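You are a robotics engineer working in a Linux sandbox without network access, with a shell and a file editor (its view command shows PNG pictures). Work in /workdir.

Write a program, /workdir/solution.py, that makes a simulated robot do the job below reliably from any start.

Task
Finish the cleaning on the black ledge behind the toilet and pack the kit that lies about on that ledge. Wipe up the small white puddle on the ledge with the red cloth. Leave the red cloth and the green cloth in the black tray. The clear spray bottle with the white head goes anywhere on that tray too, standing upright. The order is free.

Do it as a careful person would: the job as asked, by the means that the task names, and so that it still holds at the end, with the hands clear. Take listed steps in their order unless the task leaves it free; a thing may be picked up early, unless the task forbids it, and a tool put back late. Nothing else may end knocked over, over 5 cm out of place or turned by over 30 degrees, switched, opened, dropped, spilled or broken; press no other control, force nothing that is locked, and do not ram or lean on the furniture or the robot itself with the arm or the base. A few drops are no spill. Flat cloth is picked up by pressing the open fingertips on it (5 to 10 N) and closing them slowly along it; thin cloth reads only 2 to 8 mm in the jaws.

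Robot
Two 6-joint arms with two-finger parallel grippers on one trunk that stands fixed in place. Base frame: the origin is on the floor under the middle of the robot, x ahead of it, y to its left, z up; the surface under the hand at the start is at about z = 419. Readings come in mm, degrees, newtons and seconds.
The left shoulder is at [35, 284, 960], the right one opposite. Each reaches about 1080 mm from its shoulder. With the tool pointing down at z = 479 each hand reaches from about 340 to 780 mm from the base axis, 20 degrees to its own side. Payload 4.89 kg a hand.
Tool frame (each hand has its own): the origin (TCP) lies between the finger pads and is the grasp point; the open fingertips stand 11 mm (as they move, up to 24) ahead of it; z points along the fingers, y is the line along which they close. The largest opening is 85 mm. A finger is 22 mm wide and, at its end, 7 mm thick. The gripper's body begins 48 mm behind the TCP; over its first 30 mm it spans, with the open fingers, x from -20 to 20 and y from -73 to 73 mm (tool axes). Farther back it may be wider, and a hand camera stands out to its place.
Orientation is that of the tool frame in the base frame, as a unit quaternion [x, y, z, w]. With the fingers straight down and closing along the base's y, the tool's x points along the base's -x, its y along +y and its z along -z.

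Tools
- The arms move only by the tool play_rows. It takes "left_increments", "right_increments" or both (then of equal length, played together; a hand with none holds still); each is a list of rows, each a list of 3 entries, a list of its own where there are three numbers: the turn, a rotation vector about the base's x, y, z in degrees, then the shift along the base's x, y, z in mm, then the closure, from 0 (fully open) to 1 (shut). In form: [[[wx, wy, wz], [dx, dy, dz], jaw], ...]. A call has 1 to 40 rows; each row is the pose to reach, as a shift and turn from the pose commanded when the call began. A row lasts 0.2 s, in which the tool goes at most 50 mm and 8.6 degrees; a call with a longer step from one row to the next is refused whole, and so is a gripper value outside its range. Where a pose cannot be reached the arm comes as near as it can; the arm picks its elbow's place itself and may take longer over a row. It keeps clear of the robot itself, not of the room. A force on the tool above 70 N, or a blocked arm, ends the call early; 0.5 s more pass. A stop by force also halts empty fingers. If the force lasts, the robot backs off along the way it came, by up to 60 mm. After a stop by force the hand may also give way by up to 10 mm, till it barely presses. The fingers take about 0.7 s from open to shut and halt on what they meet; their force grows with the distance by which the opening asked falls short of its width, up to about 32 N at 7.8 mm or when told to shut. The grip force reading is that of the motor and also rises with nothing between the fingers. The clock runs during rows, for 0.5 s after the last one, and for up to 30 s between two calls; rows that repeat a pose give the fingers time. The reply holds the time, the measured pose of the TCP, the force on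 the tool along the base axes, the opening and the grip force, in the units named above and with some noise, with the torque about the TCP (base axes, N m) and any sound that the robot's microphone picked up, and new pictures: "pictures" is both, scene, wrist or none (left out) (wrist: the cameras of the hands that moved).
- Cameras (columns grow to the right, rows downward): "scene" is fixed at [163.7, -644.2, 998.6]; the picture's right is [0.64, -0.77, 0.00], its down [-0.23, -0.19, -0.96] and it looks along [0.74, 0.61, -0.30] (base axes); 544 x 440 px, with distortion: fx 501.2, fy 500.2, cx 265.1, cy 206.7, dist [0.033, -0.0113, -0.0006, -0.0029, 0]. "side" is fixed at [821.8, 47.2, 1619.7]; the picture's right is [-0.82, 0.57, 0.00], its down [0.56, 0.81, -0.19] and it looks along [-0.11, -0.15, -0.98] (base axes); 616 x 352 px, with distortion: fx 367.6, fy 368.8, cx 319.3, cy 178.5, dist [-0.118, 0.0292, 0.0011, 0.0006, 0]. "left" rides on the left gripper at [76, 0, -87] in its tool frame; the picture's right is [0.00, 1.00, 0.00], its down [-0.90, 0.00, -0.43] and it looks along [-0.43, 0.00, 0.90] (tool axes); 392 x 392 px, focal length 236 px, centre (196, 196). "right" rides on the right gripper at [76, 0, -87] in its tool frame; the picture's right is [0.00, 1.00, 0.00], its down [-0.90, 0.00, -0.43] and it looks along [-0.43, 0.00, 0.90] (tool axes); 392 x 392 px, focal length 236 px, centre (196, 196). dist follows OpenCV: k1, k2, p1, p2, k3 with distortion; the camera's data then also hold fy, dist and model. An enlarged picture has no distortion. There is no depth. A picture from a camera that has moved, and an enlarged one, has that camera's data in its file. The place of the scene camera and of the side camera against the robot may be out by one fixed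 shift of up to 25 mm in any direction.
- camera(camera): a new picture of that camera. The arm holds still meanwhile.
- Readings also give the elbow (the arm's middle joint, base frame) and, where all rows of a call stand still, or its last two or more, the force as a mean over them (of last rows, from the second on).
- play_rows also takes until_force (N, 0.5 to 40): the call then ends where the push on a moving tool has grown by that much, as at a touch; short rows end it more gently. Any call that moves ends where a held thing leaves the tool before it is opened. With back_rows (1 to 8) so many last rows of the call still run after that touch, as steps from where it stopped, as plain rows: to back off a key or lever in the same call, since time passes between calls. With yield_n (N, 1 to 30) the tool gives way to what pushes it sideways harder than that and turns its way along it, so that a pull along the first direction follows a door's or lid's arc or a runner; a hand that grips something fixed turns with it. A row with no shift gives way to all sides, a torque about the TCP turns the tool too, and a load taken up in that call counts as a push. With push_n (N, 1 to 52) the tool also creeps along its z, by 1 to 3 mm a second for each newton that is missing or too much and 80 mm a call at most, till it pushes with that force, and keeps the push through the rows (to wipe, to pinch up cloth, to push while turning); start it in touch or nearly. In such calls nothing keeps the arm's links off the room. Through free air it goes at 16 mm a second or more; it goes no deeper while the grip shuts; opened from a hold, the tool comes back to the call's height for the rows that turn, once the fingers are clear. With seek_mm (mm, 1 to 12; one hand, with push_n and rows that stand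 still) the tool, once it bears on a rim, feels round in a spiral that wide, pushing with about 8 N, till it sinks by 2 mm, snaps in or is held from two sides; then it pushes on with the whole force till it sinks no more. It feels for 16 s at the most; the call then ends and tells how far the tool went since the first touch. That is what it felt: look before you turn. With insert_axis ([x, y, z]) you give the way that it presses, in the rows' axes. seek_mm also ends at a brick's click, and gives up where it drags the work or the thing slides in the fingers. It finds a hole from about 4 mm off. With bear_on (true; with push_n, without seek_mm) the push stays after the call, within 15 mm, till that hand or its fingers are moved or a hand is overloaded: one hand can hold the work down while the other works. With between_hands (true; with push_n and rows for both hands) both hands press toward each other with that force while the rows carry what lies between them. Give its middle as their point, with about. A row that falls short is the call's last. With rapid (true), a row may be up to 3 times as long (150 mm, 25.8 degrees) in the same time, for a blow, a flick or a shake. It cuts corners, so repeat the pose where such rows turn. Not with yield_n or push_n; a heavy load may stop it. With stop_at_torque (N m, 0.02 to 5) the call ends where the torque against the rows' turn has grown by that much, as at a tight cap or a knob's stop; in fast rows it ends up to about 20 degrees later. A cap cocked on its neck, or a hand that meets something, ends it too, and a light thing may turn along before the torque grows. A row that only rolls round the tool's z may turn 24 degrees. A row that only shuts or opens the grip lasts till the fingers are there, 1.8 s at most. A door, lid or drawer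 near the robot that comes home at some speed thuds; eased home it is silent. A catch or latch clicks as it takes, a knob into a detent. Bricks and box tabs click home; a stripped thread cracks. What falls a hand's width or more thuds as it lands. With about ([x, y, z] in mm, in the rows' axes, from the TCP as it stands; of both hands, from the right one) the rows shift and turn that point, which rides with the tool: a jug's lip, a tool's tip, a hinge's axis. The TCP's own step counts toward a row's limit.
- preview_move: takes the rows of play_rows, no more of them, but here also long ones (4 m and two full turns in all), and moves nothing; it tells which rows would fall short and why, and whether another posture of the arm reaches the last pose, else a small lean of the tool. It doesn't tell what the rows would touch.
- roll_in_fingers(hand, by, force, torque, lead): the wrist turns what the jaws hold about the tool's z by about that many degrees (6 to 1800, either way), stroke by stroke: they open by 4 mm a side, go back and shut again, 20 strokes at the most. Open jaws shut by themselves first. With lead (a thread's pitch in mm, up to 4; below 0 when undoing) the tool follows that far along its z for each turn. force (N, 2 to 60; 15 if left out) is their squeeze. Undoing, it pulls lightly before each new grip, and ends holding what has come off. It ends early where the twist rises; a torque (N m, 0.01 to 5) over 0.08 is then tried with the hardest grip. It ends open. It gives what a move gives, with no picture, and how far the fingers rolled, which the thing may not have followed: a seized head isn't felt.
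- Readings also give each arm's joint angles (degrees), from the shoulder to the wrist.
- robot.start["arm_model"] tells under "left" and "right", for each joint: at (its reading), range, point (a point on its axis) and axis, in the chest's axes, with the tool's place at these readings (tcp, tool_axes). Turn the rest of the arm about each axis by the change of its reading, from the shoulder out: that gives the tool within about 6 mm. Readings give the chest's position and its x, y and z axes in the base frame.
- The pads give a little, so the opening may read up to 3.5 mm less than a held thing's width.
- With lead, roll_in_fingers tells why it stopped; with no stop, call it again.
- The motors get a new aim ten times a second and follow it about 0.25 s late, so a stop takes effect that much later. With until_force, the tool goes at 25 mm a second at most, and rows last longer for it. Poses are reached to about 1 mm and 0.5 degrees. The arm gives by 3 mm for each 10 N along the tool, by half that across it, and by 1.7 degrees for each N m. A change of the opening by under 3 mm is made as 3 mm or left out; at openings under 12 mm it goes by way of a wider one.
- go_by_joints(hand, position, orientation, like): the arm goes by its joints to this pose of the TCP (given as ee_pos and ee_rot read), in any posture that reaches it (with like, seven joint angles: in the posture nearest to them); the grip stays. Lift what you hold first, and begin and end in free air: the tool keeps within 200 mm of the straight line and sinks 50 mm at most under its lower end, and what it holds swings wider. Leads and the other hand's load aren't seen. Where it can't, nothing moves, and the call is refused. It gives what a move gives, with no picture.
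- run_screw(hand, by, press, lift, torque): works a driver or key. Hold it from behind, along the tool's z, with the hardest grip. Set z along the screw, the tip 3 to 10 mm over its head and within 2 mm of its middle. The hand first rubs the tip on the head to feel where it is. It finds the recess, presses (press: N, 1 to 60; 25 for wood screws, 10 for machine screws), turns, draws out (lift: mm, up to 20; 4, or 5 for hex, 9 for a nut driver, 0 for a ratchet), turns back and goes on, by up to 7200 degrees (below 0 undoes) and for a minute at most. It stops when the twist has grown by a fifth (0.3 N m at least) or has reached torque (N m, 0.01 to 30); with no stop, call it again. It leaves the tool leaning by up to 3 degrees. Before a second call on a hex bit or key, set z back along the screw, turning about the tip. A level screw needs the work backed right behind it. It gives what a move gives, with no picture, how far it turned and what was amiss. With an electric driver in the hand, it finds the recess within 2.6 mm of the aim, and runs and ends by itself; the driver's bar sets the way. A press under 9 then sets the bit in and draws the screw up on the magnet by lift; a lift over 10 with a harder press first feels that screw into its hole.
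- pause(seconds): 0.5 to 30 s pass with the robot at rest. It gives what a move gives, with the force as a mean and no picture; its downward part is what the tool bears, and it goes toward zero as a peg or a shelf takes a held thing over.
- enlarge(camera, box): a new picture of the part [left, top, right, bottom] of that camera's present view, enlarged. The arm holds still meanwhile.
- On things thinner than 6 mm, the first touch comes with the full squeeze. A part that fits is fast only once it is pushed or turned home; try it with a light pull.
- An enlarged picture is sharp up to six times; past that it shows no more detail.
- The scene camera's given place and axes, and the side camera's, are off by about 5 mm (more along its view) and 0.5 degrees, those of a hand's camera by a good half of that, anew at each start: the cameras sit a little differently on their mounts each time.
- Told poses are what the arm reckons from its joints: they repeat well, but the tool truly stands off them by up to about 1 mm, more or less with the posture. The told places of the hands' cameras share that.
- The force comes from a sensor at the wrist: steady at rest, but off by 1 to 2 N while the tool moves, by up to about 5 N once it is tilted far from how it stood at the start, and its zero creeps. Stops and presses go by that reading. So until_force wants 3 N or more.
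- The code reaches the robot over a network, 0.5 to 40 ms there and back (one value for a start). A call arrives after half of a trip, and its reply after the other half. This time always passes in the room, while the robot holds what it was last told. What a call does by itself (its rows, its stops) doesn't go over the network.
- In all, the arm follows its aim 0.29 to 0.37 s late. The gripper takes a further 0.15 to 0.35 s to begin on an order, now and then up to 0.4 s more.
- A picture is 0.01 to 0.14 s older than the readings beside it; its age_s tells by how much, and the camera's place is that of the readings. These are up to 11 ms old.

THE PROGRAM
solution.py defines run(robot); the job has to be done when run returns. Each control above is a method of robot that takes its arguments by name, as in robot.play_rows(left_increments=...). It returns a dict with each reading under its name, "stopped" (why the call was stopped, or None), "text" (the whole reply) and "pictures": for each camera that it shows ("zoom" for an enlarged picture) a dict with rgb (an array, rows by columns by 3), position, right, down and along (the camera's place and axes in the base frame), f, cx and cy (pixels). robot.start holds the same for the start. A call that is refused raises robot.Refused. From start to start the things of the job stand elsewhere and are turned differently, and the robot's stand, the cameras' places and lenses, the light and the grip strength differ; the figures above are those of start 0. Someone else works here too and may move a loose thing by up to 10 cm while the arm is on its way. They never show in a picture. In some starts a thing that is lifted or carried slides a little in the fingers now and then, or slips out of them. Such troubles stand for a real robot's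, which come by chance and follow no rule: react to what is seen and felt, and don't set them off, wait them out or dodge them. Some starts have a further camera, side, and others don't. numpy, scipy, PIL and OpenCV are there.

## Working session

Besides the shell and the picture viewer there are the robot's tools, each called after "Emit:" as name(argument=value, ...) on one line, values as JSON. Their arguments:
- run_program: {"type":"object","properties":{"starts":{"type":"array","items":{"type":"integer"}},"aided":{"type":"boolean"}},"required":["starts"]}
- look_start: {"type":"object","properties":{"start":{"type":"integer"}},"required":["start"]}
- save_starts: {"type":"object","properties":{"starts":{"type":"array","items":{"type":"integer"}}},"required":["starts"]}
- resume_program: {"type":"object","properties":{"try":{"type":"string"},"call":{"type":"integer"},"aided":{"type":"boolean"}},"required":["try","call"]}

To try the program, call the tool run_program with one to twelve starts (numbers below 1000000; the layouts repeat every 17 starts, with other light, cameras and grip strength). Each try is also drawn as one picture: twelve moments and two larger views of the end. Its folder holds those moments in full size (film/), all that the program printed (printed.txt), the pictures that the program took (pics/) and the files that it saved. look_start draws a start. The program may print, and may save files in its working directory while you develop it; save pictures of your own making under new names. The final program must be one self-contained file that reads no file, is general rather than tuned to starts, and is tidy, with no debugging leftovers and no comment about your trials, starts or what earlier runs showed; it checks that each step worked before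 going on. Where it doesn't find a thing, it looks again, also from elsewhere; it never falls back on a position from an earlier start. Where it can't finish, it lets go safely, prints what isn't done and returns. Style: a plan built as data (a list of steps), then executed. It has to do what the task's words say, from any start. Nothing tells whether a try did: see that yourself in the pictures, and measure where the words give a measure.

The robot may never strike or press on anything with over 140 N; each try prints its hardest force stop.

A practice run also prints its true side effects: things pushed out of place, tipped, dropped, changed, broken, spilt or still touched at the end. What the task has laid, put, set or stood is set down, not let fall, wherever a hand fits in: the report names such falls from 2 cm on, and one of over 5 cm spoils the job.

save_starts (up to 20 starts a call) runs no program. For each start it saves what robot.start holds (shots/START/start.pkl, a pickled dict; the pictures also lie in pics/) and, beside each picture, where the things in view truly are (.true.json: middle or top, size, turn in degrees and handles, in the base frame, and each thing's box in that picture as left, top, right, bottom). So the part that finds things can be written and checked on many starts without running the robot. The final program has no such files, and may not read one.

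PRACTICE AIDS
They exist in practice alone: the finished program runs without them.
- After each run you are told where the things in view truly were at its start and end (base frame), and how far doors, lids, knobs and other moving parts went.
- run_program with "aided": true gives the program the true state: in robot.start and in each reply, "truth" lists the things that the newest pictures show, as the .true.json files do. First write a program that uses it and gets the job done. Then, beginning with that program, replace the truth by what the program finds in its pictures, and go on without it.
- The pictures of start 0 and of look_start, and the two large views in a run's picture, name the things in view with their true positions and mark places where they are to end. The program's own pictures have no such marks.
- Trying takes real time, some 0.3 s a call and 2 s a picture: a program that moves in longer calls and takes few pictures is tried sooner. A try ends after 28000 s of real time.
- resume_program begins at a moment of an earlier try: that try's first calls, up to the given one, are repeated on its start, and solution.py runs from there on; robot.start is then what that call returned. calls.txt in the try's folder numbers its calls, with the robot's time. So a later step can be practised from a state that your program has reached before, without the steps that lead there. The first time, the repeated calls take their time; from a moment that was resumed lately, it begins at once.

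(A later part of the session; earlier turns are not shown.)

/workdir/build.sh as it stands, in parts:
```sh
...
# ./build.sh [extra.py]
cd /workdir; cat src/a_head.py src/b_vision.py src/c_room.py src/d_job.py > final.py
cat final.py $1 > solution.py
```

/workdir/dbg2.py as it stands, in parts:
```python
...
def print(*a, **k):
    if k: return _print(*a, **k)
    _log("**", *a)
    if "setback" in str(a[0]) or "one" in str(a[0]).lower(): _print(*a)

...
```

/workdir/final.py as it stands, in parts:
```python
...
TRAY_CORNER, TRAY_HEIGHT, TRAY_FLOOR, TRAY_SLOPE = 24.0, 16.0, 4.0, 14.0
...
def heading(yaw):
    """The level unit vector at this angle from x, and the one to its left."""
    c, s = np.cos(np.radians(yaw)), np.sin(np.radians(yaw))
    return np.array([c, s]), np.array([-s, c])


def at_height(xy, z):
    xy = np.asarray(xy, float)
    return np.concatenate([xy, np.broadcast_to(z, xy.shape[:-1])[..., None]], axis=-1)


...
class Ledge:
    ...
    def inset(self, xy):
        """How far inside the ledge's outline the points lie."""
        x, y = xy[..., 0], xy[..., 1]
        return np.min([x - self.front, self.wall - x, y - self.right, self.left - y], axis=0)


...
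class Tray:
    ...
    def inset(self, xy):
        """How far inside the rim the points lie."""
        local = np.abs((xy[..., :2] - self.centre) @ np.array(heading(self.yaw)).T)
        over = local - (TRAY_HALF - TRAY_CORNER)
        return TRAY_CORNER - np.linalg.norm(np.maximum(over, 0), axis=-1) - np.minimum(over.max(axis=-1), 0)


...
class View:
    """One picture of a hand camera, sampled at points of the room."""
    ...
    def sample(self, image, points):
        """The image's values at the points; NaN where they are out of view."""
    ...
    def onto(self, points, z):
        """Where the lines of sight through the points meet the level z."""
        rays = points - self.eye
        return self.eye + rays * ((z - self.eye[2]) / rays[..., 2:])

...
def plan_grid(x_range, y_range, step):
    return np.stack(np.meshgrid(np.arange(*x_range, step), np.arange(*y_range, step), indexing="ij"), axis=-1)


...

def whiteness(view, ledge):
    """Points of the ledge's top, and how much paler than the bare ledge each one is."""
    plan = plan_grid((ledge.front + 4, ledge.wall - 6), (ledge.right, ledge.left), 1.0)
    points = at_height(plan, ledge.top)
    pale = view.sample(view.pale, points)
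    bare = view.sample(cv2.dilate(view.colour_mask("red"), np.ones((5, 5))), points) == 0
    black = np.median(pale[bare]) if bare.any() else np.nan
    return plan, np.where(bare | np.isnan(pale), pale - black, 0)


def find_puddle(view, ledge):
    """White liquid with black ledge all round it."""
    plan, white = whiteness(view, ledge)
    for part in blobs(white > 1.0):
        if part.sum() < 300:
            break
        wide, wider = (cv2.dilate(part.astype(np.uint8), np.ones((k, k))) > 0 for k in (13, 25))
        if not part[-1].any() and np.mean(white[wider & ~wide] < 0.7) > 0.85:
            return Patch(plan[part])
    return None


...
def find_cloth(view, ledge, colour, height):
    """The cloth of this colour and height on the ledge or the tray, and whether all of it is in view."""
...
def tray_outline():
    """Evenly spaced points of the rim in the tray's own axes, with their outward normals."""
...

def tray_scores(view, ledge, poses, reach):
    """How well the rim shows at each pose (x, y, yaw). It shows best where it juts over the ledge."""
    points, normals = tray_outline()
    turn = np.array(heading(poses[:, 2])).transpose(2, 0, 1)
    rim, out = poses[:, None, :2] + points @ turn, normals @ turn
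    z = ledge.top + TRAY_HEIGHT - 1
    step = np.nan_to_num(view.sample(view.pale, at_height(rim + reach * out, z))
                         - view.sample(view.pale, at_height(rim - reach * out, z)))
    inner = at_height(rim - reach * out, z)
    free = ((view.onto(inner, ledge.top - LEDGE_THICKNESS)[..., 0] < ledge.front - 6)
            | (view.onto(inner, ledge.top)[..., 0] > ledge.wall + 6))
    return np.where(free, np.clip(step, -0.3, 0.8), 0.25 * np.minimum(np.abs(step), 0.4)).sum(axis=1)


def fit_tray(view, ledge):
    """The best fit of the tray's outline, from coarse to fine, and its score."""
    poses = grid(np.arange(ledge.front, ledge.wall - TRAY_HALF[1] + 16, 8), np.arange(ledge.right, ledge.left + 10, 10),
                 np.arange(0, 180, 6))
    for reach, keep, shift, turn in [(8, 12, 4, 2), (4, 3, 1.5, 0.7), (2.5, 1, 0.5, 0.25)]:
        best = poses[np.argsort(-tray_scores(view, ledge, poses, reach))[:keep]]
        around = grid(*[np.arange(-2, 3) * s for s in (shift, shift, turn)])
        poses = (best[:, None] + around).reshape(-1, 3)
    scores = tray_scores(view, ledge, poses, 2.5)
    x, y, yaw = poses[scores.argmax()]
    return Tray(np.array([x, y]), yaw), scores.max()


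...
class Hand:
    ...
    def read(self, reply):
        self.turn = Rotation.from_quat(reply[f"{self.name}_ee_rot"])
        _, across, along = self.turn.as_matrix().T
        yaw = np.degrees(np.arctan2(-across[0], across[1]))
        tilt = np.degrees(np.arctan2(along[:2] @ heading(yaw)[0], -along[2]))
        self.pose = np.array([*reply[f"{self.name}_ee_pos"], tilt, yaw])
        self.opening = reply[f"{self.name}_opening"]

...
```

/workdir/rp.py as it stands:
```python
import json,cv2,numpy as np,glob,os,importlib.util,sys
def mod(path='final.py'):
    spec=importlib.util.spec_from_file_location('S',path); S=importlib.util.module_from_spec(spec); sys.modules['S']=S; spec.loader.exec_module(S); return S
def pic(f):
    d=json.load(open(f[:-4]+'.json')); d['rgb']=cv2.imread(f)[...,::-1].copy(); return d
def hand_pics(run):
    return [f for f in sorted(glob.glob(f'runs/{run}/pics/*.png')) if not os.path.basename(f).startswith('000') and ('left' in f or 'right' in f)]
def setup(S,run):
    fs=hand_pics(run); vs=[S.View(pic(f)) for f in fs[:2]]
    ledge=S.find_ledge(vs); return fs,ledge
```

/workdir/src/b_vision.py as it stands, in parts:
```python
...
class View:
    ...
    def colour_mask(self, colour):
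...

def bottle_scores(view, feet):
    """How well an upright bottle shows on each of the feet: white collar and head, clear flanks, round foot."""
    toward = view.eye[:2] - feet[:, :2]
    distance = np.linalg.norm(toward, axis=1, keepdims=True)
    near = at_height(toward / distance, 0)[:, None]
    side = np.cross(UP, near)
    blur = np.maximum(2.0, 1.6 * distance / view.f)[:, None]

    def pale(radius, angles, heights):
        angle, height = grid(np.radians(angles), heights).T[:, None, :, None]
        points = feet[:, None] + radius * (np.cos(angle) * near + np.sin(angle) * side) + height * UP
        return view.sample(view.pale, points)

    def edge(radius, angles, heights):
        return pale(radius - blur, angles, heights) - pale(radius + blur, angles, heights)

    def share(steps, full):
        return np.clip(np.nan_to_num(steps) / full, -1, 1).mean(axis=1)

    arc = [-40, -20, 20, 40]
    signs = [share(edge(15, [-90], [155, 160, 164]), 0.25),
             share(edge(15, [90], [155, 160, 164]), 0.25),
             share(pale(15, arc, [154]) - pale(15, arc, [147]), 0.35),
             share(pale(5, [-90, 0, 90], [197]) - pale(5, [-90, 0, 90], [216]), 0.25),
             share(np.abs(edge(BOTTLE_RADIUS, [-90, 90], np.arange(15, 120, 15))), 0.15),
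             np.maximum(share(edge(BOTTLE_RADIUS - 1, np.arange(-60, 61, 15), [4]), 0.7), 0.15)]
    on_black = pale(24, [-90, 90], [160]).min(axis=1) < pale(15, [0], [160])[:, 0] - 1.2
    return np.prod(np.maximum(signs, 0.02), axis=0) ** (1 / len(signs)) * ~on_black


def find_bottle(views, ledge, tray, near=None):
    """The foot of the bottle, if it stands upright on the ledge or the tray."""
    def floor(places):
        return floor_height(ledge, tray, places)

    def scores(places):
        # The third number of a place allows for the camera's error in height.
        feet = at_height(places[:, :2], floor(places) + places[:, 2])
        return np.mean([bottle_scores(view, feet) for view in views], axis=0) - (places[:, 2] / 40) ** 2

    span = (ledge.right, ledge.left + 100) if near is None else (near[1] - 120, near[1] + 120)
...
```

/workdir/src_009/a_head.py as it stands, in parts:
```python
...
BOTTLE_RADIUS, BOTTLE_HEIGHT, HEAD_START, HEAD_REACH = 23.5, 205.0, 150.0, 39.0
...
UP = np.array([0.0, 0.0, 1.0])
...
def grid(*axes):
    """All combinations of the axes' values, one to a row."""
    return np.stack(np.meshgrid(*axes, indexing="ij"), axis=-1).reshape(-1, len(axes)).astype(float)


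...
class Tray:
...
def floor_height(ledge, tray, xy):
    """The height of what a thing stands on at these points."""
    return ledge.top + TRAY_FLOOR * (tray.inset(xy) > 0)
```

```bash
cd /workdir && cat > t14.py <<'EOF'
from rp import *
S=mod(); np.set_printoptions(precision=1,suppress=True)
run='011_start75'
fs,ledge=setup(S,run); print(ledge)
V=lambda n:S.View(pic(glob.glob(f'runs/{run}/pics/{n:03d}_*.png')[0]))
for n in (10,46,48,73,81,85,87,95,97,109,117,121,124,127):
    v=V(n); t,s=S.fit_tray(v,ledge); c,w=S.find_cloth(v,ledge,'red',35)
    print(n,v.eye,t,f'{s:.0f}', '' if c is None else (c.centre,c.area,np.mean(t.inset(c.points)<-3),c.points.min(0),c.points.max(0)))
EOF
python3 t14.py; ls shots/7; python3 -c "
import json;print(json.dumps(json.load(open('shots/7/pics/000_scene.true.json')))[:1500])"; ls runs/011_start75/film
```

```text
Ledge(top=np.float64(586.6865332252862), wall=np.float64(988.5040565243036), right=np.float64(-552.8915340711849))
10 [718.3 149.3 908.6] Tray(centre=array([899.5, 113.1]), yaw=np.float64(90.2)) 45 
46 [718.5  -5.5 908.8] Tray(centre=array([874.5, 137.1]), yaw=np.float64(1.3)) 23 (array([ 977.3, -265.8]), 4618.0, np.float64(1.0), array([ 936.5, -322.9]), array([1002.5, -216.9]))
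48 [719.5 113.1 909.1] Tray(centre=array([899. , 113.1]), yaw=np.float64(90.7)) 45 
73 [ 542.7 -216.2  896.4] Tray(centre=array([888. , 113.6]), yaw=np.float64(90.0)) 20 
81 [718.3 113.6 909.2] Tray(centre=array([895.5,   6.6]), yaw=np.float64(86.8)) 27 (array([929.4, 167.5]), 8473.999565124512, np.float64(0.9311362518445647), array([870.5, 121.1]), array([984.5, 213.1]))
85 [718.5   5.5 909. ] Tray(centre=array([ 891. , -140.4]), yaw=np.float64(90.25)) 25 (array([927.6, 170.4]), 8817.999565124512, np.float64(1.0), array([868.5, 121.1]), array([984.5, 221.1]))
87 [718.8 173.9 909.2] Tray(centre=array([900. , 110.6]), yaw=np.float64(90.0)) 42 (array([931.5, 165.7]), 8591.999519348145, np.float64(0.0), array([868.5, 121.1]), array([986.5, 211.1]))
95 [718.4 120.5 909.4] Tray(centre=array([896. ,  11.1]), yaw=np.float64(87.3)) 28 (array([930. , 167.1]), 8765.999565124512, np.float64(0.8692084942084942), array([868.5, 119.1]), array([986.5, 213.1]))
97 [718.6 166.2 908.9] Tray(centre=array([900. , 111.1]), yaw=np.float64(90.25)) 43 (array([931.5, 166.5]), 8691.999504089355, np.float64(0.0), array([870.5, 121.1]), array([986.5, 211.1]))
109 [ 542.3 -319.3  897.2] Tray(centre=array([888.5,  87.6]), yaw=np.float64(89.65)) 18 
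117 [719.1  11.2 909. ] Tray(centre=array([ 891. , -168.4]), yaw=np.float64(90.25)) 26 (array([920.8,  72.6]), 9626.000127792358, np.float64(1.0), array([856.5,  23.1]), array([984.5, 125.1]))
121 [ 717.9 -168.7  908.3] Tray(centre=array([890.5,  89.1]), yaw=np.float64(89.3)) 25 (array([918.9,  70.7]), 8896.000106811523, np.float64(0.0), array([856.5,  21.1]), array([974.5, 119.1]))
124 [718.5  70.  908.8] Tray(centre=array([895. , -14.4]), yaw=np.float64(86.45)) 26 (array([920.9,  71.9]), 9638.000127792358, np.float64(0.025295109612141653), array([856.5,  23.1]), array([984.5, 127.1]))
127 [718.4  88.9 909.7] Tray(centre=array([895. , -14.9]), yaw=np.float64(86.85)) 27 (array([920.6,  71.3]), 9612.000108718872, np.float64(0.024081115335868188), array([856.5,  23.1]), array([984.5, 125.1]))
pics
start.pkl
{"time_s": 0.0, "things": [{"name": "cleaning cloth", "centre": [910.0, -241.0, 595.0], "corners": [[980.0, -291.0, 590.0], [962.0, -169.0, 592.0], [837.0, -190.0, 591.0], [857.0, -310.0, 607.0]], "top_z": 616.0, "own_corners": [[837.0, -190.0, 591.0], [836.0, -201.0, 591.0], [836.0, -199.0, 595.0], [842.0, -190.0, 596.0]], "lies_open": 0.27, "box": [193, 201, 289, 242]}, {"name": "tray", "centre": [892.0, 117.0, 597.0], "size": [255.0, 205.0, 16.0], "yaw": -90.0, "tilt": 0, "foot_top_z": [589.0, 605.0], "box": [-28, 259, 227, 398]}, {"name": "cleaning cloth", "centre": [914.0, -463.0, 598.0], "corners": [[973.0, -556.0, 594.0], [974.0, -366.0, 591.0], [842.0, -377.0, 599.0], [854.0, -557.0, 609.0]], "top_z": 618.0, "own_corners": [[859.0, -363.0, 591.0], [857.0, -379.0, 596.0], [842.0, -377.0, 599.0], [867.0, -367.0, 605.0]], "lies_open": 0.28, "box": [245, 163, 342, 207]}, {"name": "plain spray bottle", "centre": [920.0, -335.0, 671.0], "size": [48.0, 47.0, 164.0], "yaw":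 -90.0, "tilt": 0, "foot_top_z": [589.0, 753.0], "box": [250, 126, 277, 204]}, {"name": "plain spray trigger", "centre": [920.0, -310.0, 763.0], "handles": [[920.0, -304.0, 755.0]], "moves": "turns", "axis": [-1.0, 0.0, 0.0], "pivot": [920.0, -314.0, 780.0], "now": -0.0, "shut_open": [0.0, 22.0], "box": [251, 105, 262, 126]}, {"name": "plain spray head", "centre": [920.0, -329.0, 695.0], "size": [64.0, 28.0, 197.0], "yaw": -90.0, "tilt": 0, "foot_top_z": [597.0, 794.0], "box": [250, 93, 274, 185]}, {"name":
00_0s.png
01_16s.png
02_39s.png
03_58s.png
04_75s.png
05_100s.png
06_127s.png
07_153s.png
08_182s.png
09_216s.png
10_258s.png
11_298s.png
```

```bash
cd /workdir && nproc && cat >> rp.py <<'EOF'
def truth(run):
    lay=int(run.split('start')[1])%17; out={}
    for f in glob.glob(f'shots/{lay}/pics/*.true.json'):
        for t in json.load(open(f))['things']:
            if t['name']=='tray': out['tray']=(np.array(t['centre'][:2]),t['yaw'])
            if t['name']=='plain spray bottle': out['bottle']=np.array(t['centre'][:2])
    return out
def all_runs(lo='008'):
    return [r for r in sorted(os.listdir('runs')) if r[:3]>=lo]
EOF
cat > t15.py <<'EOF'
# tray fit over all logged overhead pictures
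from rp import *
from multiprocessing import Pool
import pickle
S=mod(sys.argv[1]); np.set_printoptions(precision=0,suppress=True); cv2.setNumThreads(1)
def one(run):
    fs,ledge=setup(S,run); T=truth(run); rows=[]
    if 'tray' not in T: return run,rows
    for f in fs:
        p=pic(f)
        if not(-0.85<p['along'][2]<-0.78 and abs(p['along'][1])<0.05 and p['position'][2]>880): continue
        c=T['tray'][0]
        if run=='011_start75' and int(os.path.basename(f)[:3])>100: c=c-[0,28]
        t,s=S.fit_tray(S.View(p),ledge)
        rows.append((run,os.path.basename(f),p['position'][1]-c[1],*(t.centre-c),(t.yaw-T['tray'][1]+90)%180-90,s))
    return run,rows
with Pool(4) as P: R=P.map(one,all_runs())
rows=sum([r for _,r in R],[]); pickle.dump(rows,open('v/tray.pkl','wb'))
print('no truth',[r for r,x in R if not x])
A=np.array([r[2:] for r in rows]); bad=(np.hypot(A[:,1],A[:,2])>20)|(abs(A[:,3])>6)
for lo,hi in((0,60),(60,150),(150,300),(300,999)):
    m=(abs(A[:,0])>=lo)&(abs(A[:,0])<hi)
    print(lo,hi,'n',m.sum(),'bad',(m&bad).sum(),'good score pct',np.percentile(A[m&~bad,4],[0,2,10,50,100]) if (m&~bad).any() else '','bad score',np.percentile(A[m&bad,4],[50,90,100]) if (m&bad).any() else '')
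g=~bad&(abs(A[:,0])<60); np.set_printoptions(precision=1); print('err mean',A[g,1:4].mean(0),'sd',A[g,1:4].std(0),'max',abs(A[g,1:4]).max(0))
for i in np.argsort(-A[:,4]*bad)[:14]:
    if bad[i]: print(rows[i][:2],A[i])
print('weak'); 
for i in np.argsort(np.where(g,A[:,4],99))[:5]: print(rows[i][:2],A[i])
EOF
time python3 t15.py final.py
```

```text
2
no truth []
0 60 n 493 bad 9 good score pct [25. 27. 30. 35. 52.] bad score [24. 27. 28.]
60 150 n 66 bad 5 good score pct [27. 28. 29. 34. 48.] bad score [25. 26. 26.]
150 300 n 154 bad 43 good score pct [15. 19. 22. 28. 42.] bad score [19. 23. 25.]
300 999 n 272 bad 272 good score pct  bad score [17. 21. 24.]
err mean [ 1.5 -1.2  0.3] sd [2.9 2.4 0.6] max [ 8.2 11.1  2. ]
('011_start75', '095_left.png') [   3.5    4.  -105.9   -2.7   27.7]
('011_start75', '081_left.png') [  -3.4    3.5 -110.4   -3.2   27.1]
('011_start75', '127_left.png') [  -0.1    3.  -103.9   -3.1   26.6]
('011_start64', '044_left.png') [-97.2   5.2 -19.9 -83.9  26.4]
('011_start75', '117_left.png') [ -77.8   -1.  -257.4    0.2   25.8]
('011_start75', '124_left.png') [ -19.     3.  -103.4   -3.6   25.8]
('009_start50', '029_left.png') [-180.4   11.5 -286.    -4.8   25.2]
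('011_start75', '085_left.png') [-111.5   -1.  -257.4    0.2   24.6]
('011_start75', '203_left.png') [ -18.1   -1.  -242.9   -0.2   24.4]
('009_start50', '066_left.png') [-245.8   12.  -333.5   -5.    24.4]
('011_start75', '161_left.png') [  -1.2    3.  -103.9   -3.4   24.2]
('009_start42', '094_right.png') [-565.1  -31.1 -574.6  -86.    24.1]
('011_start75', '152_left.png') [  -1.9    3.  -103.4   -3.1   24.1]
('009_start42', '044_left.png') [-108.2   -5.6  -23.1    0.4   24. ]
weak
('009_start42', '122_left.png') [-42.5  -5.1   1.4   0.9  24.9]
('009_start42', '115_left.png') [-32.6  -4.6   3.4   0.2  25.5]
('011_start65', '122_left.png') [-5.   1.1 -6.2  0.3 26.7]
('011_start65', '134_left.png') [-6.4  1.6 -6.2  0.5 26.7]
('011_start65', '246_left.png') [-5.5  1.1 -5.7  0.3 26.8]
real	4m30.562s
user	6m50.652s
sys	1m48.261s
```

```bash
cd /workdir && cat > t16.py <<'EOF'
from rp import *
S=mod(); ims=[]
for run,n in [('011_start75',81),('011_start75',117),('011_start64',44),('009_start42',122),('009_start42',44),('011_start65',122),('009_start50',29),('009_start42',94)]:
    fs,L=setup(S,run); v=S.View(pic(glob.glob(f'runs/{run}/pics/{n:03d}_*.png')[0]))
    plan=S.plan_grid((L.front-110,L.wall+50),(v.eye[1]-400,v.eye[1]+400),1.0)
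    P=v.sample(v.pale,S.at_height(plan,L.top+15))
    im=np.nan_to_num((P-2.2)/(5.5-2.2)*255,nan=128).clip(0,255).astype(np.uint8)[::-1,::-1]
    im=cv2.applyColorMap(np.ascontiguousarray(im),cv2.COLORMAP_TURBO); cv2.putText(im,f'{run} {n}',(4,14),0,0.5,(255,255,255),1); ims.append(im[:330,:800])
cv2.imwrite('v/a.png',np.vstack([np.hstack(ims[i:i+2]) for i in range(0,8,2)]))
EOF
python3 t16.py
```

```text
(no output)
```

View /workdir/v/a.png

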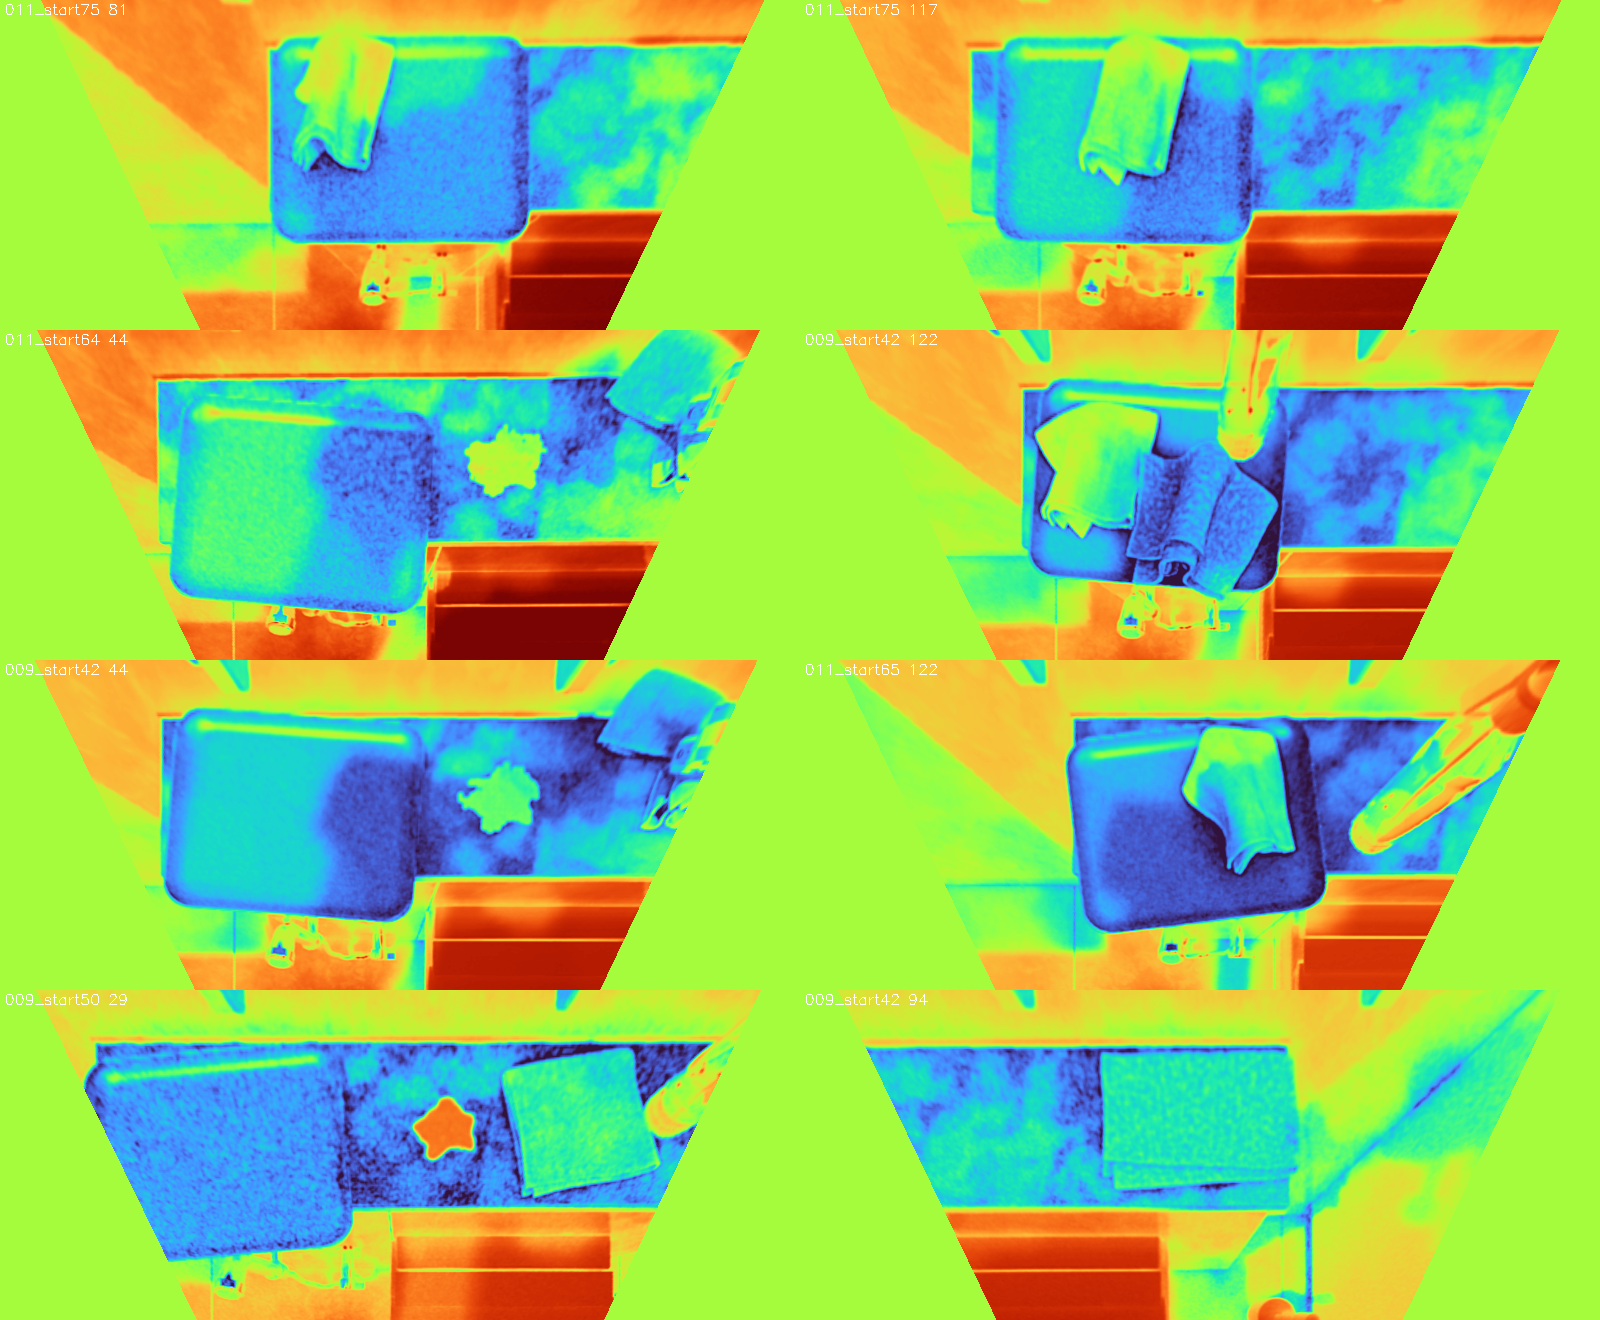

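```bash
cd /workdir && cp -r src src_011 && cp final.py final_011.py && python3 - <<'EOF'
s=open('src/b_vision.py').read()
old=s[s.index('def tray_scores'):s.index('def fit_tray')]
new='''def tray_scores(view, ledge, poses, reach):
    """How well the rim shows at each pose (x, y, yaw): black within, and best where it juts over the ledge."""
    points, normals = tray_outline()
    turn = np.array(heading(poses[:, 2])).transpose(2, 0, 1)
    rim, out = poses[:, None, :2] + points @ turn, normals @ turn
    inner, outer = (at_height(rim + way * reach * out, ledge.top + TRAY_HEIGHT - 1) for way in (-1, 1))
    within = view.sample(view.pale, inner)
    step = np.nan_to_num(view.sample(view.pale, outer) - within)
    behind = view.onto(inner, ledge.top)[..., 0]
    juts = (behind < ledge.front - 4) | (behind > ledge.wall + 6)
    shows = np.where(juts, np.clip(step, -0.3, 0.8), 0.25 * np.minimum(np.abs(step), 0.4))
    too_pale = np.nan_to_num(np.clip(2 * (within - blackness(view, ledge) - 0.9), 0, 1))
    return (shows - 0.8 * too_pale).sum(axis=1)


'''
s=s.replace(old,new)
old=s[s.index('def whiteness'):s.index('def find_puddle')]
new='''def blackness(view, ledge):
    """How pale the bare ledge is in this view."""
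    pale = view.sample(view.pale, at_height(plan_grid((ledge.front + 4, ledge.wall - 6), (ledge.right, ledge.left), 4),
                                            ledge.top))
    return np.nanmedian(pale) if np.isfinite(pale).any() else np.nan


'''+old
s=s.replace(old,new)
open('src/b_vision.py','w').write(s)
EOF
cat build.sh; cat src/a_head.py src/b_vision.py > v/vis.py; time python3 t15.py v/vis.py
```

```text
#!/bin/bash
# ./build.sh [extra.py]
cd /workdir; cat src/a_head.py src/b_vision.py src/c_room.py src/d_job.py > final.py
cat final.py $1 > solution.py
no truth []
0 60 n 493 bad 0 good score pct [10. 15. 25. 35. 54.] bad score 
60 150 n 66 bad 0 good score pct [19. 20. 28. 35. 50.] bad score 
150 300 n 154 bad 0 good score pct [12. 16. 17. 26. 43.] bad score 
300 999 n 272 bad 265 good score pct [ 8.  8. 10. 13. 14.] bad score [ 8. 12. 19.]
err mean [ 1.5 -1.2  0.2] sd [3.1 2.7 0.7] max [8.2 9.2 3.2]
('008_start37', '025_right.png') [-413.6  -11.6 -613.4    1.8   19.3]
('008_start37', '022_right.png') [-413.8  -11.6 -613.4    1.8   19.1]
('011_start65', '020_right.png') [-362.4  -19.9 -558.7   83.8   18.9]
('011_start65', '022_right.png') [-358.7  -19.9 -557.2   83.8   18.3]
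('009_start42', '023_right.png') [-345.3  -31.1 -544.6  -85.5   17. ]
('011_start66', '013_right.png') [-572.2  -30.7 -425.9    0.    17. ]
('011_start66', '018_right.png') [-572.   -30.7 -426.4   -0.2   16.9]
('009_start42', '020_right.png') [-345.   -31.1 -544.6  -85.5   16.8]
('008_start37', '020_right.png') [-631.6  -11.6 -486.4  -87.8   16.1]
('009_start42', '018_right.png') [-563.7  -31.1 -636.6  -86.7   15.9]
('008_start37', '013_right.png') [-633.6  -11.6 -486.4  -87.8   15.7]
('009_start42', '013_right.png') [-563.3  -31.1 -636.6  -86.5   15.1]
('010_start60', '013_right.png') [-607.5   -8.6 -473.6   15.8   15. ]
('010_start67', '013_right.png') [-579.6  -15.8 -445.    -4.8   14.8]
weak
('011_start65', '187_left.png') [-4.2 -2.4 -9.2 -3.2  9.6]
('011_start65', '259_left.png') [-5.7 -2.9 -8.7 -3.  10.4]
('011_start65', '221_left.png') [-6.2 -0.4 -9.2 -1.1 10.4]
('011_start65', '156_left.png') [-6.7 -2.4 -9.2 -3.  11. ]
('011_start65', '234_left.png') [-7.3  0.1 -9.2 -1.3 11.3]
real	4m11.658s
user	6m24.877s
sys	1m33.837s
```

```bash
cd /workdir && python3 - <<'EOF'
s=open('src/b_vision.py').read()
s=s.replace(s[s.index('def blackness'):s.index('def whiteness')],'')
s=s.replace('''    too_pale = np.nan_to_num(np.clip(2 * (within - blackness(view, ledge) - 0.9), 0, 1))
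''','''    wall = view.sample(view.pale, grid([ledge.wall], view.eye[1] + np.arange(-200, 201, 10), [ledge.top + 30]))
    too_pale = np.clip(np.nan_to_num(within - np.nanmedian(wall) + 0.5) / 0.4, 0, 1)
''')
open('src/b_vision.py','w').write(s)
EOF
cat src/a_head.py src/b_vision.py > v/vis.py; time python3 t15.py v/vis.py
```

```text
no truth []
0 60 n 493 bad 0 good score pct [ 6. 10. 20. 33. 54.] bad score 
60 150 n 66 bad 0 good score pct [10. 14. 24. 32. 50.] bad score 
150 300 n 154 bad 0 good score pct [10. 12. 14. 23. 43.] bad score 
300 999 n 272 bad 250 good score pct [ 7.  7.  7.  9. 14.] bad score [ 2.  8. 12.]
err mean [ 1.5 -1.3  0.1] sd [3.2 2.6 0.6] max [8.9 8.7 2.4]
('009_start40', '022_right.png') [-344.8   21.4   24.2  -88.3   11.6]
('010_start57', '020_right.png') [-347.2   20.9   26.4  -88.3   11.6]
('009_start40', '020_right.png') [-348.1   22.4   24.2  -88.5   11.6]
('010_start57', '022_right.png') [-347.2   20.9   26.4  -88.3   11.6]
('008_start37', '025_right.png') [-413.6  -11.1 -694.4    1.8    9.8]
('011_start69', '022_right.png') [-401.2  -27.1 -686.9  -85.3    8.7]
('009_start41', '234_right.png') [-369.1  -25.8  -24.9  -88.8    8.4]
('009_start44', '020_right.png') [-354.7  -67.4 -635.8  -83.2    8.2]
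('011_start68', '022_right.png') [-423.   -49.4 -709.6  -87.6    8.2]
('011_start84', '020_right.png') [-360.   -43.4 -648.4   81.1    8.1]
('008_start52', '022_right.png') [-397.1  -27.8 -680.8  -84.2    8. ]
('011_start79', '025_right.png') [-367.   -41.6 -656.4   80.8    8. ]
('011_start79', '023_right.png') [-368.5  -40.1 -657.4   81.2    7.9]
('011_start69', '025_right.png') [-401.2  -24.6 -683.4  -83.8    7.9]
weak
('011_start65', '234_left.png') [-7.3 -0.4 -7.7 -1.1  6.3]
('011_start65', '221_left.png') [-6.2 -0.4 -8.2 -1.1  6.3]
('011_start65', '156_left.png') [-6.7 -0.4 -7.2 -1.1  6.6]
('011_start65', '187_left.png') [-4.2 -0.4 -6.7 -1.1  6.6]
('011_start65', '246_left.png') [-5.5 -0.9 -6.7 -1.1  6.6]
real	3m56.023s
user	6m1.491s
sys	1m27.878s
```

```bash
cd /workdir && python3 - <<'EOF'
s=open('src/b_vision.py').read()
old=s[s.index('def tray_scores'):s.index('def fit_tray')]
new='''def tray_scores(view, ledge, poses, reach):
    """How well the rim shows at each pose (x, y, yaw): dark within, and best where it juts over the ledge."""
    points, normals = tray_outline()
    turn = np.array(heading(poses[:, 2])).transpose(2, 0, 1)
    rim, out = poses[:, None, :2] + points @ turn, normals @ turn
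    outer, inner, deep = (at_height(rim + run * out, ledge.top + TRAY_HEIGHT - 1) for run in (reach, -reach, -10))
    step = np.nan_to_num(view.sample(view.pale, outer) - view.sample(view.pale, inner))
    behind = view.onto(inner, ledge.top)[..., 0]
    juts = (behind < ledge.front - 4) | (behind > ledge.wall + 6)
    shows = np.where(juts, np.clip(step, -0.3, 0.8), 0.25 * np.minimum(np.abs(step), 0.4))
    wall = view.sample(view.pale, grid([ledge.wall], np.arange(ledge.right, ledge.left, 10), [ledge.top + 30]))
    too_pale = np.clip(np.nan_to_num(view.sample(view.pale, deep) - np.nanmedian(wall) + 0.4) / 0.4, 0, 1)
    return (shows - 0.8 * too_pale).sum(axis=1)


'''
s=s.replace(old,new)
open('src/b_vision.py','w').write(s)
EOF
cat src/a_head.py src/b_vision.py > v/vis.py; time python3 t15.py v/vis.py
```

```text
no truth []
0 60 n 493 bad 0 good score pct [21. 23. 28. 33. 54.] bad score 
60 150 n 66 bad 0 good score pct [26. 26. 28. 32. 50.] bad score 
150 300 n 154 bad 0 good score pct [13. 15. 16. 25. 43.] bad score 
300 999 n 272 bad 258 good score pct [ 7.  7.  7. 12. 14.] bad score [ 2.  8. 12.]
err mean [ 1.6 -1.3  0.2] sd [3.1 2.5 0.7] max [8.  8.2 2. ]
('009_start40', '022_right.png') [-344.8   21.4   24.2  -88.3   11.6]
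('010_start57', '020_right.png') [-347.2   20.9   26.4  -88.3   11.6]
('009_start40', '020_right.png') [-348.1   22.4   24.2  -88.5   11.6]
('010_start57', '022_right.png') [-347.2   20.9   26.4  -88.3   11.6]
('009_start41', '022_right.png') [-359.9  -25.8  -23.4  -89.1   11.4]
('009_start41', '025_right.png') [-357.1  -24.8  -23.4  -89.6   10.5]
('008_start37', '022_right.png') [-413.8  -11.1 -694.4    1.8    9.7]
('009_start41', '220_right.png') [-368.7  -31.3 -557.9  -87.3    8.5]
('009_start41', '177_right.png') [-369.1  -30.8 -556.9  -86.8    8.4]
('010_start56', '178_right.png') [-425.2  -17.4 -612.1  -77.     8.4]
('009_start50', '296_right.png') [-373.6  -18.  -561.    87.6    8.3]
('010_start56', '194_right.png') [-425.8  -17.9 -613.6  -77.7    8.2]
('010_start56', '266_right.png') [-425.7  -18.4 -613.1  -77.4    8.2]
('009_start41', '234_right.png') [-369.1  -30.8 -557.9  -86.8    8.1]
weak
('011_start65', '234_left.png') [-7.3  0.6 -6.7 -0.8 21.1]
('011_start65', '221_left.png') [-6.2  0.1 -7.2 -1.5 21.5]
('011_start65', '246_left.png') [-5.5 -0.9 -6.2 -1.2 21.7]
('011_start65', '187_left.png') [-4.2 -1.9 -5.7 -0.5 22.1]
('011_start65', '259_left.png') [-5.7 -0.9 -6.2 -1.  22.2]
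real	5m53.835s
user	8m53.319s
sys	2m15.838s
```

```bash
cd /workdir && cat > t17.py <<'EOF'
# tray check from the side
from rp import *
from multiprocessing import Pool
S=mod(sys.argv[1]); np.set_printoptions(precision=0,suppress=True); cv2.setNumThreads(1)
def one(run):
    fs,ledge=setup(S,run); rows=[]; known=None
    for f in fs:
        p=pic(f)
        if known is None and -0.85<p['along'][2]<-0.78: known,_=S.fit_tray(S.View(p),ledge)
        if not(0.3<abs(p['along'][1])<0.46 and p['position'][2]>880): continue
        if run=='011_start75' and int(os.path.basename(f)[:3])>100: continue
        v=S.View(p); t,s=S.fit_tray(v,ledge)
        st=[S.tray_scores(v,ledge,S.grid(*(known.centre+d)[:,None]+[-8,0,8],[known.yaw]),4).max() for d in ([0,0],[0,30],[0,60],[-30,0],[-40,40])]
        rows.append((run,os.path.basename(f),np.linalg.norm(t.centre-known.centre),s,*st))
    return rows
with Pool(2) as P: rows=sum(P.map(one,all_runs()),[])
A=np.array([r[2:] for r in rows]); print(len(A))
for side in('left','right'):
    m=np.array([side in r[1] for r in rows]); B=A[m]
    print(side,len(B),'off>20',(B[:,0]>20).sum(),'score',np.percentile(B[:,1],[0,10,50,100]),'false alarms',((B[:,0]>20)&(B[:,1]>B[:,2]+5)).sum(),'detect',[(B[:,1]>B[:,k]+5).mean().round(2) for k in(3,4,5,6)])
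for r in rows:
    if r[2]>20: print(r[:2],np.array(r[2:]))
EOF
python3 t17.py v/vis.py; python3 t17.py final_011.py | head -3
```

```text
118
left 71 off>20 1 score [ 3. 14. 24. 34.] false alarms 0 detect [np.float64(0.9), np.float64(1.0), np.float64(1.0), np.float64(1.0)]
right 47 off>20 0 score [14. 17. 26. 42.] false alarms 0 detect [np.float64(0.96), np.float64(0.98), np.float64(1.0), np.float64(1.0)]
('011_start65', '052_left.png') [ 22.  24.  21.  25.  -6. -17. -18.]
118
left 71 off>20 4 score [13. 16. 24. 30.] false alarms 0 detect [np.float64(0.59), np.float64(0.89), np.float64(1.0), np.float64(1.0)]
right 47 off>20 0 score [17. 19. 25. 35.] false alarms 0 detect [np.float64(0.7), np.float64(0.89), np.float64(1.0), np.float64(1.0)]
```

```bash
cd /workdir && python3 - <<'EOF'
s=open('src/b_vision.py').read()
old=s[s.index('def bottle_scores'):]
new='''def bottle_scores(view, feet):
    """How well an upright bottle shows on each of the feet: white collar and head, clear flanks, round foot."""
    toward = view.eye[:2] - feet[:, :2]
    distance = np.linalg.norm(toward, axis=1, keepdims=True)
    near = at_height(toward / distance, 0)[:, None]
    side = np.cross(UP, near)
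    blur = np.maximum(2.0, 1.6 * distance / view.f)[:, None]

    def sample(radius, angles, heights, image=view.pale):
        angle, height = grid(np.radians(angles), heights).T[:, None, :, None]
        return view.sample(image, feet[:, None] + radius * (np.cos(angle) * near + np.sin(angle) * side) + height * UP)

    def edge(radius, angles, heights):
        return sample(radius - blur, angles, heights) - sample(radius + blur, angles, heights)

    def share(steps, full):
        return np.clip(np.nan_to_num(steps) / full, -1, 1).mean(axis=1)

    arc, rim = [-40, -20, 20, 40], (BOTTLE_RADIUS - 1, np.arange(-60, 61, 15), [4])
    behind_cloth = sample(*rim, view.colour_mask("red") + view.colour_mask("green")) > 0.5
    signs = [share(edge(15, [-90], [155, 160, 164]), 0.25),
             share(edge(15, [90], [155, 160, 164]), 0.25),
             share(sample(15, arc, [154]) - sample(15, arc, [147]), 0.35),
             share(sample(5, [-90, 0, 90], [197]) - sample(5, [-90, 0, 90], [216]), 0.25),
             share(np.abs(edge(BOTTLE_RADIUS, [-90, 90], np.arange(15, 120, 15))), 0.15),
             np.maximum(share(np.where(behind_cloth, 0.35, edge(*rim)), 0.7), 0.15)]
    on_black = sample(24, [-90, 90], [160]).min(axis=1) < sample(15, [0], [160])[:, 0] - 1.2
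    return np.prod(np.maximum(signs, 0.02), axis=0) ** (1 / len(signs)) * ~on_black


def find_bottle(views, ledge, tray, near=None):
    """The foot of the bottle, if it stands upright on the ledge or the tray."""
    def floor(places):
        return floor_height(ledge, tray, places)

    def scores(places):
        # The third number of a place allows for the camera's error in height.
        feet = at_height(places[:, :2], floor(places) + places[:, 2])
        return np.mean([bottle_scores(view, feet) for view in views], axis=0) - (places[:, 2] / 70) ** 2

    span = (ledge.right, ledge.left + 100) if near is None else (near[1] - 120, near[1] + 120)
    places = grid(np.arange(ledge.front, ledge.wall - 10, 5), np.arange(*span, 2.5), np.arange(-12, 13, 4))
    best = places[np.argsort(-scores(places))[:10]]
    places = (best[:, None] + grid(np.arange(-6, 7, 1.5), np.arange(-3, 3.1, 0.75), np.arange(-3, 4, 1.5)))
    places = places.reshape(-1, 3)
    fit = scores(places)
    place = places[fit > fit.max() - 0.03].mean(axis=0)
    return at_height(place[:2], floor(place)) if fit.max() > 0.7 else None
'''
s=s.replace(old,new)
open('src/b_vision.py','w').write(s)
EOF
cat > t18.py <<'EOF'
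# bottle fit over logged pictures
from rp import *
from multiprocessing import Pool
import pickle
src=open(sys.argv[1]).read()
import re
src=re.sub(r'return at_height\(place\[:2\], floor\(place\)\) if fit.max\(\) > [0-9.]+ else None','return place, fit.max()',src); open('v/tmp.py','w').write(src)
S=mod('v/tmp.py'); np.set_printoptions(precision=1,suppress=True); cv2.setNumThreads(1)
def one(run):
    fs,ledge=setup(S,run); T=truth(run); tray=S.Tray(*T['tray']); rows=[]; close=0; prev=None
    for f in fs[2:]:
        p=pic(f); a=p['along']; kind='close' if a[2]>-0.2 else 'slant' if (-0.62<a[2]<-0.5 and abs(a[1])<0.03 and p['position'][2]>880) else None
        if not kind: continue
        v=S.View(p); near=None
        if kind=='close': near=v.eye+v.axes[2]*230
        b,s=S.find_bottle([v],ledge,tray,near)
        both=(np.full(3,np.nan),0)
        if kind=='close' and close%2: both=S.find_bottle([prev,v],ledge,tray,near)
        rows.append(dict(run=run,f=os.path.basename(f),kind=kind,close=close,eye=v.eye,b=b,s=s,both=both,T=T['bottle'],tray=tray.inset(b),top=ledge.top))
        if kind=='close': close+=1; prev=v
    return rows
with Pool(2) as P: rows=sum(P.map(one,all_runs()),[])
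pickle.dump(rows,open(sys.argv[2],'wb'))
EOF
cat > t19.py <<'EOF'
import pickle,sys,numpy as np
np.set_printoptions(precision=1,suppress=True)
rows=pickle.load(open(sys.argv[1],'rb'))
def st(n,E,S):
    E=np.array(E); print(n,len(E),'mean',E.mean(0),'sd',E.std(0),'max',abs(E).max(0),'score %.2f %.2f %.2f'%tuple(np.percentile(S,[0,10,50])))
m=[r for r in rows if r['kind']=='slant' and r['close']==0 and abs(r['eye'][1]-r['T'][1])<110 and r['run'][:3]!='010']
st('slant',[r['b'][:2]-r['T'] for r in m],[r['s'] for r in m])
for k in(0,1):
    m=[r for r in rows if r['kind']=='close' and r['close']==k and r['run'][:3]!='010']; st(f'close{k}',[r['b'][:2]-r['T'] for r in m],[r['s'] for r in m])
st('both',[r['both'][0][:2]-r['T'] for r in m],[r['both'][1] for r in m])
c=[r for r in rows if r['kind']=='close']; pairs=[(a,b) for a,b in zip(c,c[1:]) if a['run']==b['run'] and b['close']%2]
st('pair diff',[b['b'][:2]-a['b'][:2] for a,b in pairs],[min(a['s'],b['s']) for a,b in pairs]); print(sorted(round(np.linalg.norm(b['b'][:2]-a['b'][:2])) for a,b in pairs)[-12:])
sl=[r for r in rows if r['kind']=='slant']
print('scores hist',np.histogram([r['s'] for r in sl],np.arange(0,1.01,0.05))[0])
for r in sorted(sl,key=lambda r:r['s']):
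    if 0.5<r['s']<0.8: print(r['run'],r['f'],'eye y %.0f'%r['eye'][1],r['b'],'%.2f'%r['s'],'init err',r['b'][:2]-r['T'],'tray %.0f'%r['tray'])
EOF
cat src/a_head.py src/b_vision.py > v/vis.py; time python3 t18.py final_011.py v/b_old.pkl; python3 t19.py v/b_old.pkl | head -7; time python3 t18.py v/vis.py v/b_new.pkl; python3 t19.py v/b_new.pkl
```

```text
slant 42 mean [-2.7  0.3] sd [3.5 2.5] max [11.7  8.6] score 0.95 0.98 0.99
close0 28 mean [-1.2  0.9] sd [3.7 2.5] max [8.2 5.5] score 0.96 0.96 0.98
close1 28 mean [-0.7  0.6] sd [3.9 2.2] max [8.5 6.1] score 0.95 0.97 0.98
both 28 mean [-0.5  0.7] sd [2.  2.2] max [4.2 5.8] score 0.91 0.94 0.97
pair diff 56 mean [ 1.8 -0.6] sd [5.7 1.8] max [20.3  4.7] score 0.83 0.91 0.97
[4, 4, 4, 4, 4, 4, 5, 18, 19, 20, 20, 20]
scores hist [  0   0   0   0   0   0   0   0   0   4  27   7   0   7   2   2   2  12
slant 42 mean [-3.9  0.4] sd [3.4 2.5] max [12.1  8.6] score 0.96 0.98 0.99
close0 28 mean [-1.2  0.9] sd [3.4 2.3] max [7.2 5.3] score 0.96 0.97 0.98
close1 28 mean [-0.7  0.6] sd [3.7 2.2] max [7.6 6.1] score 0.96 0.97 0.98
both 28 mean [-0.5  0.7] sd [1.9 2.1] max [3.9 5.6] score 0.92 0.94 0.97
pair diff 56 mean [ 0.2 -0.4] sd [1.5 1.7] max [2.9 4.5] score 0.90 0.96 0.97
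[3, 3, 3, 3, 3, 3, 3, 3, 4, 4, 4, 5]
scores hist [  0   0   0   0   0   0   0   0   0   0   7   4  14  12   1   1   4  16
  36 131]
011_start65 237_right.png eye y -403 [1000.8 -171.5   -2.9] 0.52 init err [ 30.8 113.5] tray -220
011_start65 273_right.png eye y -200 [1013.2   44.8    3.4] 0.53 init err [ 43.2 329.8] tray -7
011_start65 224_right.png eye y -402 [1003.4 -173.    -3.8] 0.53 init err [ 33.4 112. ] tray -222
011_start65 211_right.png eye y -403 [1000.6 -170.9   -1.3] 0.53 init err [ 30.6 114.1] tray -219
011_start65 206_right.png eye y -403 [1008.3 -165.8   -3. ] 0.54 init err [ 38.3 119.2] tray -215
011_start65 275_right.png eye y -404 [ 999.8 -168.8    0.5] 0.54 init err [ 29.8 116.2] tray -217
011_start65 250_right.png eye y -404 [1002.4 -172.3   -5.1] 0.55 init err [ 32.4 112.7] tray -221
011_start65 226_right.png eye y -199 [1007.2   39.7   -0.6] 0.56 init err [ 37.2 324.7] tray -11
011_start65 252_right.png eye y -198 [1006.1   36.9   -4.6] 0.56 init err [ 36.1 321.9] tray -14
011_start65 239_right.png eye y -198 [1006.1   38.4   -0.7] 0.59 init err [ 36.1 323.4] tray -12
011_start65 213_right.png eye y -199 [1013.8   38.2   -5.6] 0.59 init err [ 43.8 323.2] tray -13
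011_start79 015_right.png eye y -366 [ 970.2 -154.2   -0.2] 0.60 init err [50.2 80.8] tray -258
011_start70 015_right.png eye y -409 [ 874.8 -190.8    4.1] 0.60 init err [54.8 94.2] tray -296
011_start65 203_right.png eye y -199 [1012.    37.6   -4.4] 0.61 init err [ 42.  322.6] tray -14
010_start62 015_right.png eye y -362 [ 960.  -147.3    0.9] 0.61 init err [40.  87.7] tray -250
009_start45 015_right.png eye y -362 [ 965.6 -151.3   -9.7] 0.61 init err [45.6 83.7] tray -255
010_start54 015_right.png eye y -365 [1020.6 -148.6    3.3] 0.63 init err [50.6 86.4] tray -313
009_start50 015_right.png eye y -312 [1007.7  -94.    -7.9] 0.64 init err [37.7 91. ] tray -238
011_start68 015_right.png eye y -460 [ 921.2 -231.2   -4.1] 0.64 init err [ 51.2 103.8] tray -280
011_start72 015_right.png eye y -363 [ 964.8 -145.4   -2.4] 0.64 init err [44.8 89.6] tray -229
011_start75 016_right.png eye y -462 [ 963.7 -235.4    3. ] 0.64 init err [43.7 99.6] tray -225
010_start58 015_right.png eye y -460 [ 960.2 -246.3   -2. ] 0.64 init err [40.2 88.7] tray -236
010_start56 015_right.png eye y -409 [ 879.4 -188.    -2.7] 0.64 init err [59.4 97. ] tray -272
010_start67 015_right.png eye y -312 [1022.2  -84.2   -2.3] 0.65 init err [ 52.2 100.8] tray -230
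009_start43 015_right.png eye y -409 [ 920.5 -172.5   -0.6] 0.65 init err [ 50.5 112.5] tray -233
010_start55 015_right.png eye y -364 [ 967.8 -136.7    0.9] 0.65 init err [47.8 98.3] tray -221
009_start46 015_right.png eye y -410 [ 836.3 -201.2   -6.8] 0.65 init err [16.3 83.8] tray -289
011_start65 216_left.png eye y 6 [999.5 250.  -12.3] 0.66 init err [ 29.5 535. ] tray 17
009_start48 015_right.png eye y -417 [1026.3 -209.4   -3.2] 0.66 init err [56.3 75.6] tray -261
011_start69 015_right.png eye y -460 [ 976.8 -238.6   -4.8] 0.66 init err [56.8 96.4] tray -264
008_start34 015_right.png eye y -460 [ 923.6 -233.1   -0.5] 0.66 init err [ 53.6 101.9] tray -282
011_start65 242_left.png eye y 4 [1019.9  240.6  -10.6] 0.66 init err [ 49.9 525.6] tray -2
011_start65 270_left.png eye y 5 [1020.2  240.2  -10.1] 0.66 init err [ 50.2 525.2] tray -3
009_start41 015_right.png eye y -457 [ 973.5 -240.5   -6. ] 0.67 init err [53.5 94.5] tray -230
011_start65 255_left.png eye y 5 [1021.3  240.5  -11.2] 0.68 init err [ 51.3 525.5] tray -4
011_start65 200_left.png eye y 5 [1019.6  241.1  -11.1] 0.68 init err [ 49.6 526.1] tray -2
008_start37 015_right.png eye y -362 [ 996.6 -149.9   -4.2] 0.68 init err [26.6 85.1] tray -314
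011_start65 229_left.png eye y 5 [972.7 248.2  -9. ] 0.74 init err [  2.7 533.2] tray 44
009_start40 015_right.png eye y -360 [ 982.3 -233.5   -8.2] 0.79 init err [12.3  1.5] tray -336
real	0m49.514s
user	1m25.832s
sys	0m2.882s

real	1m53.886s
user	3m18.987s
sys	0m8.522s
```

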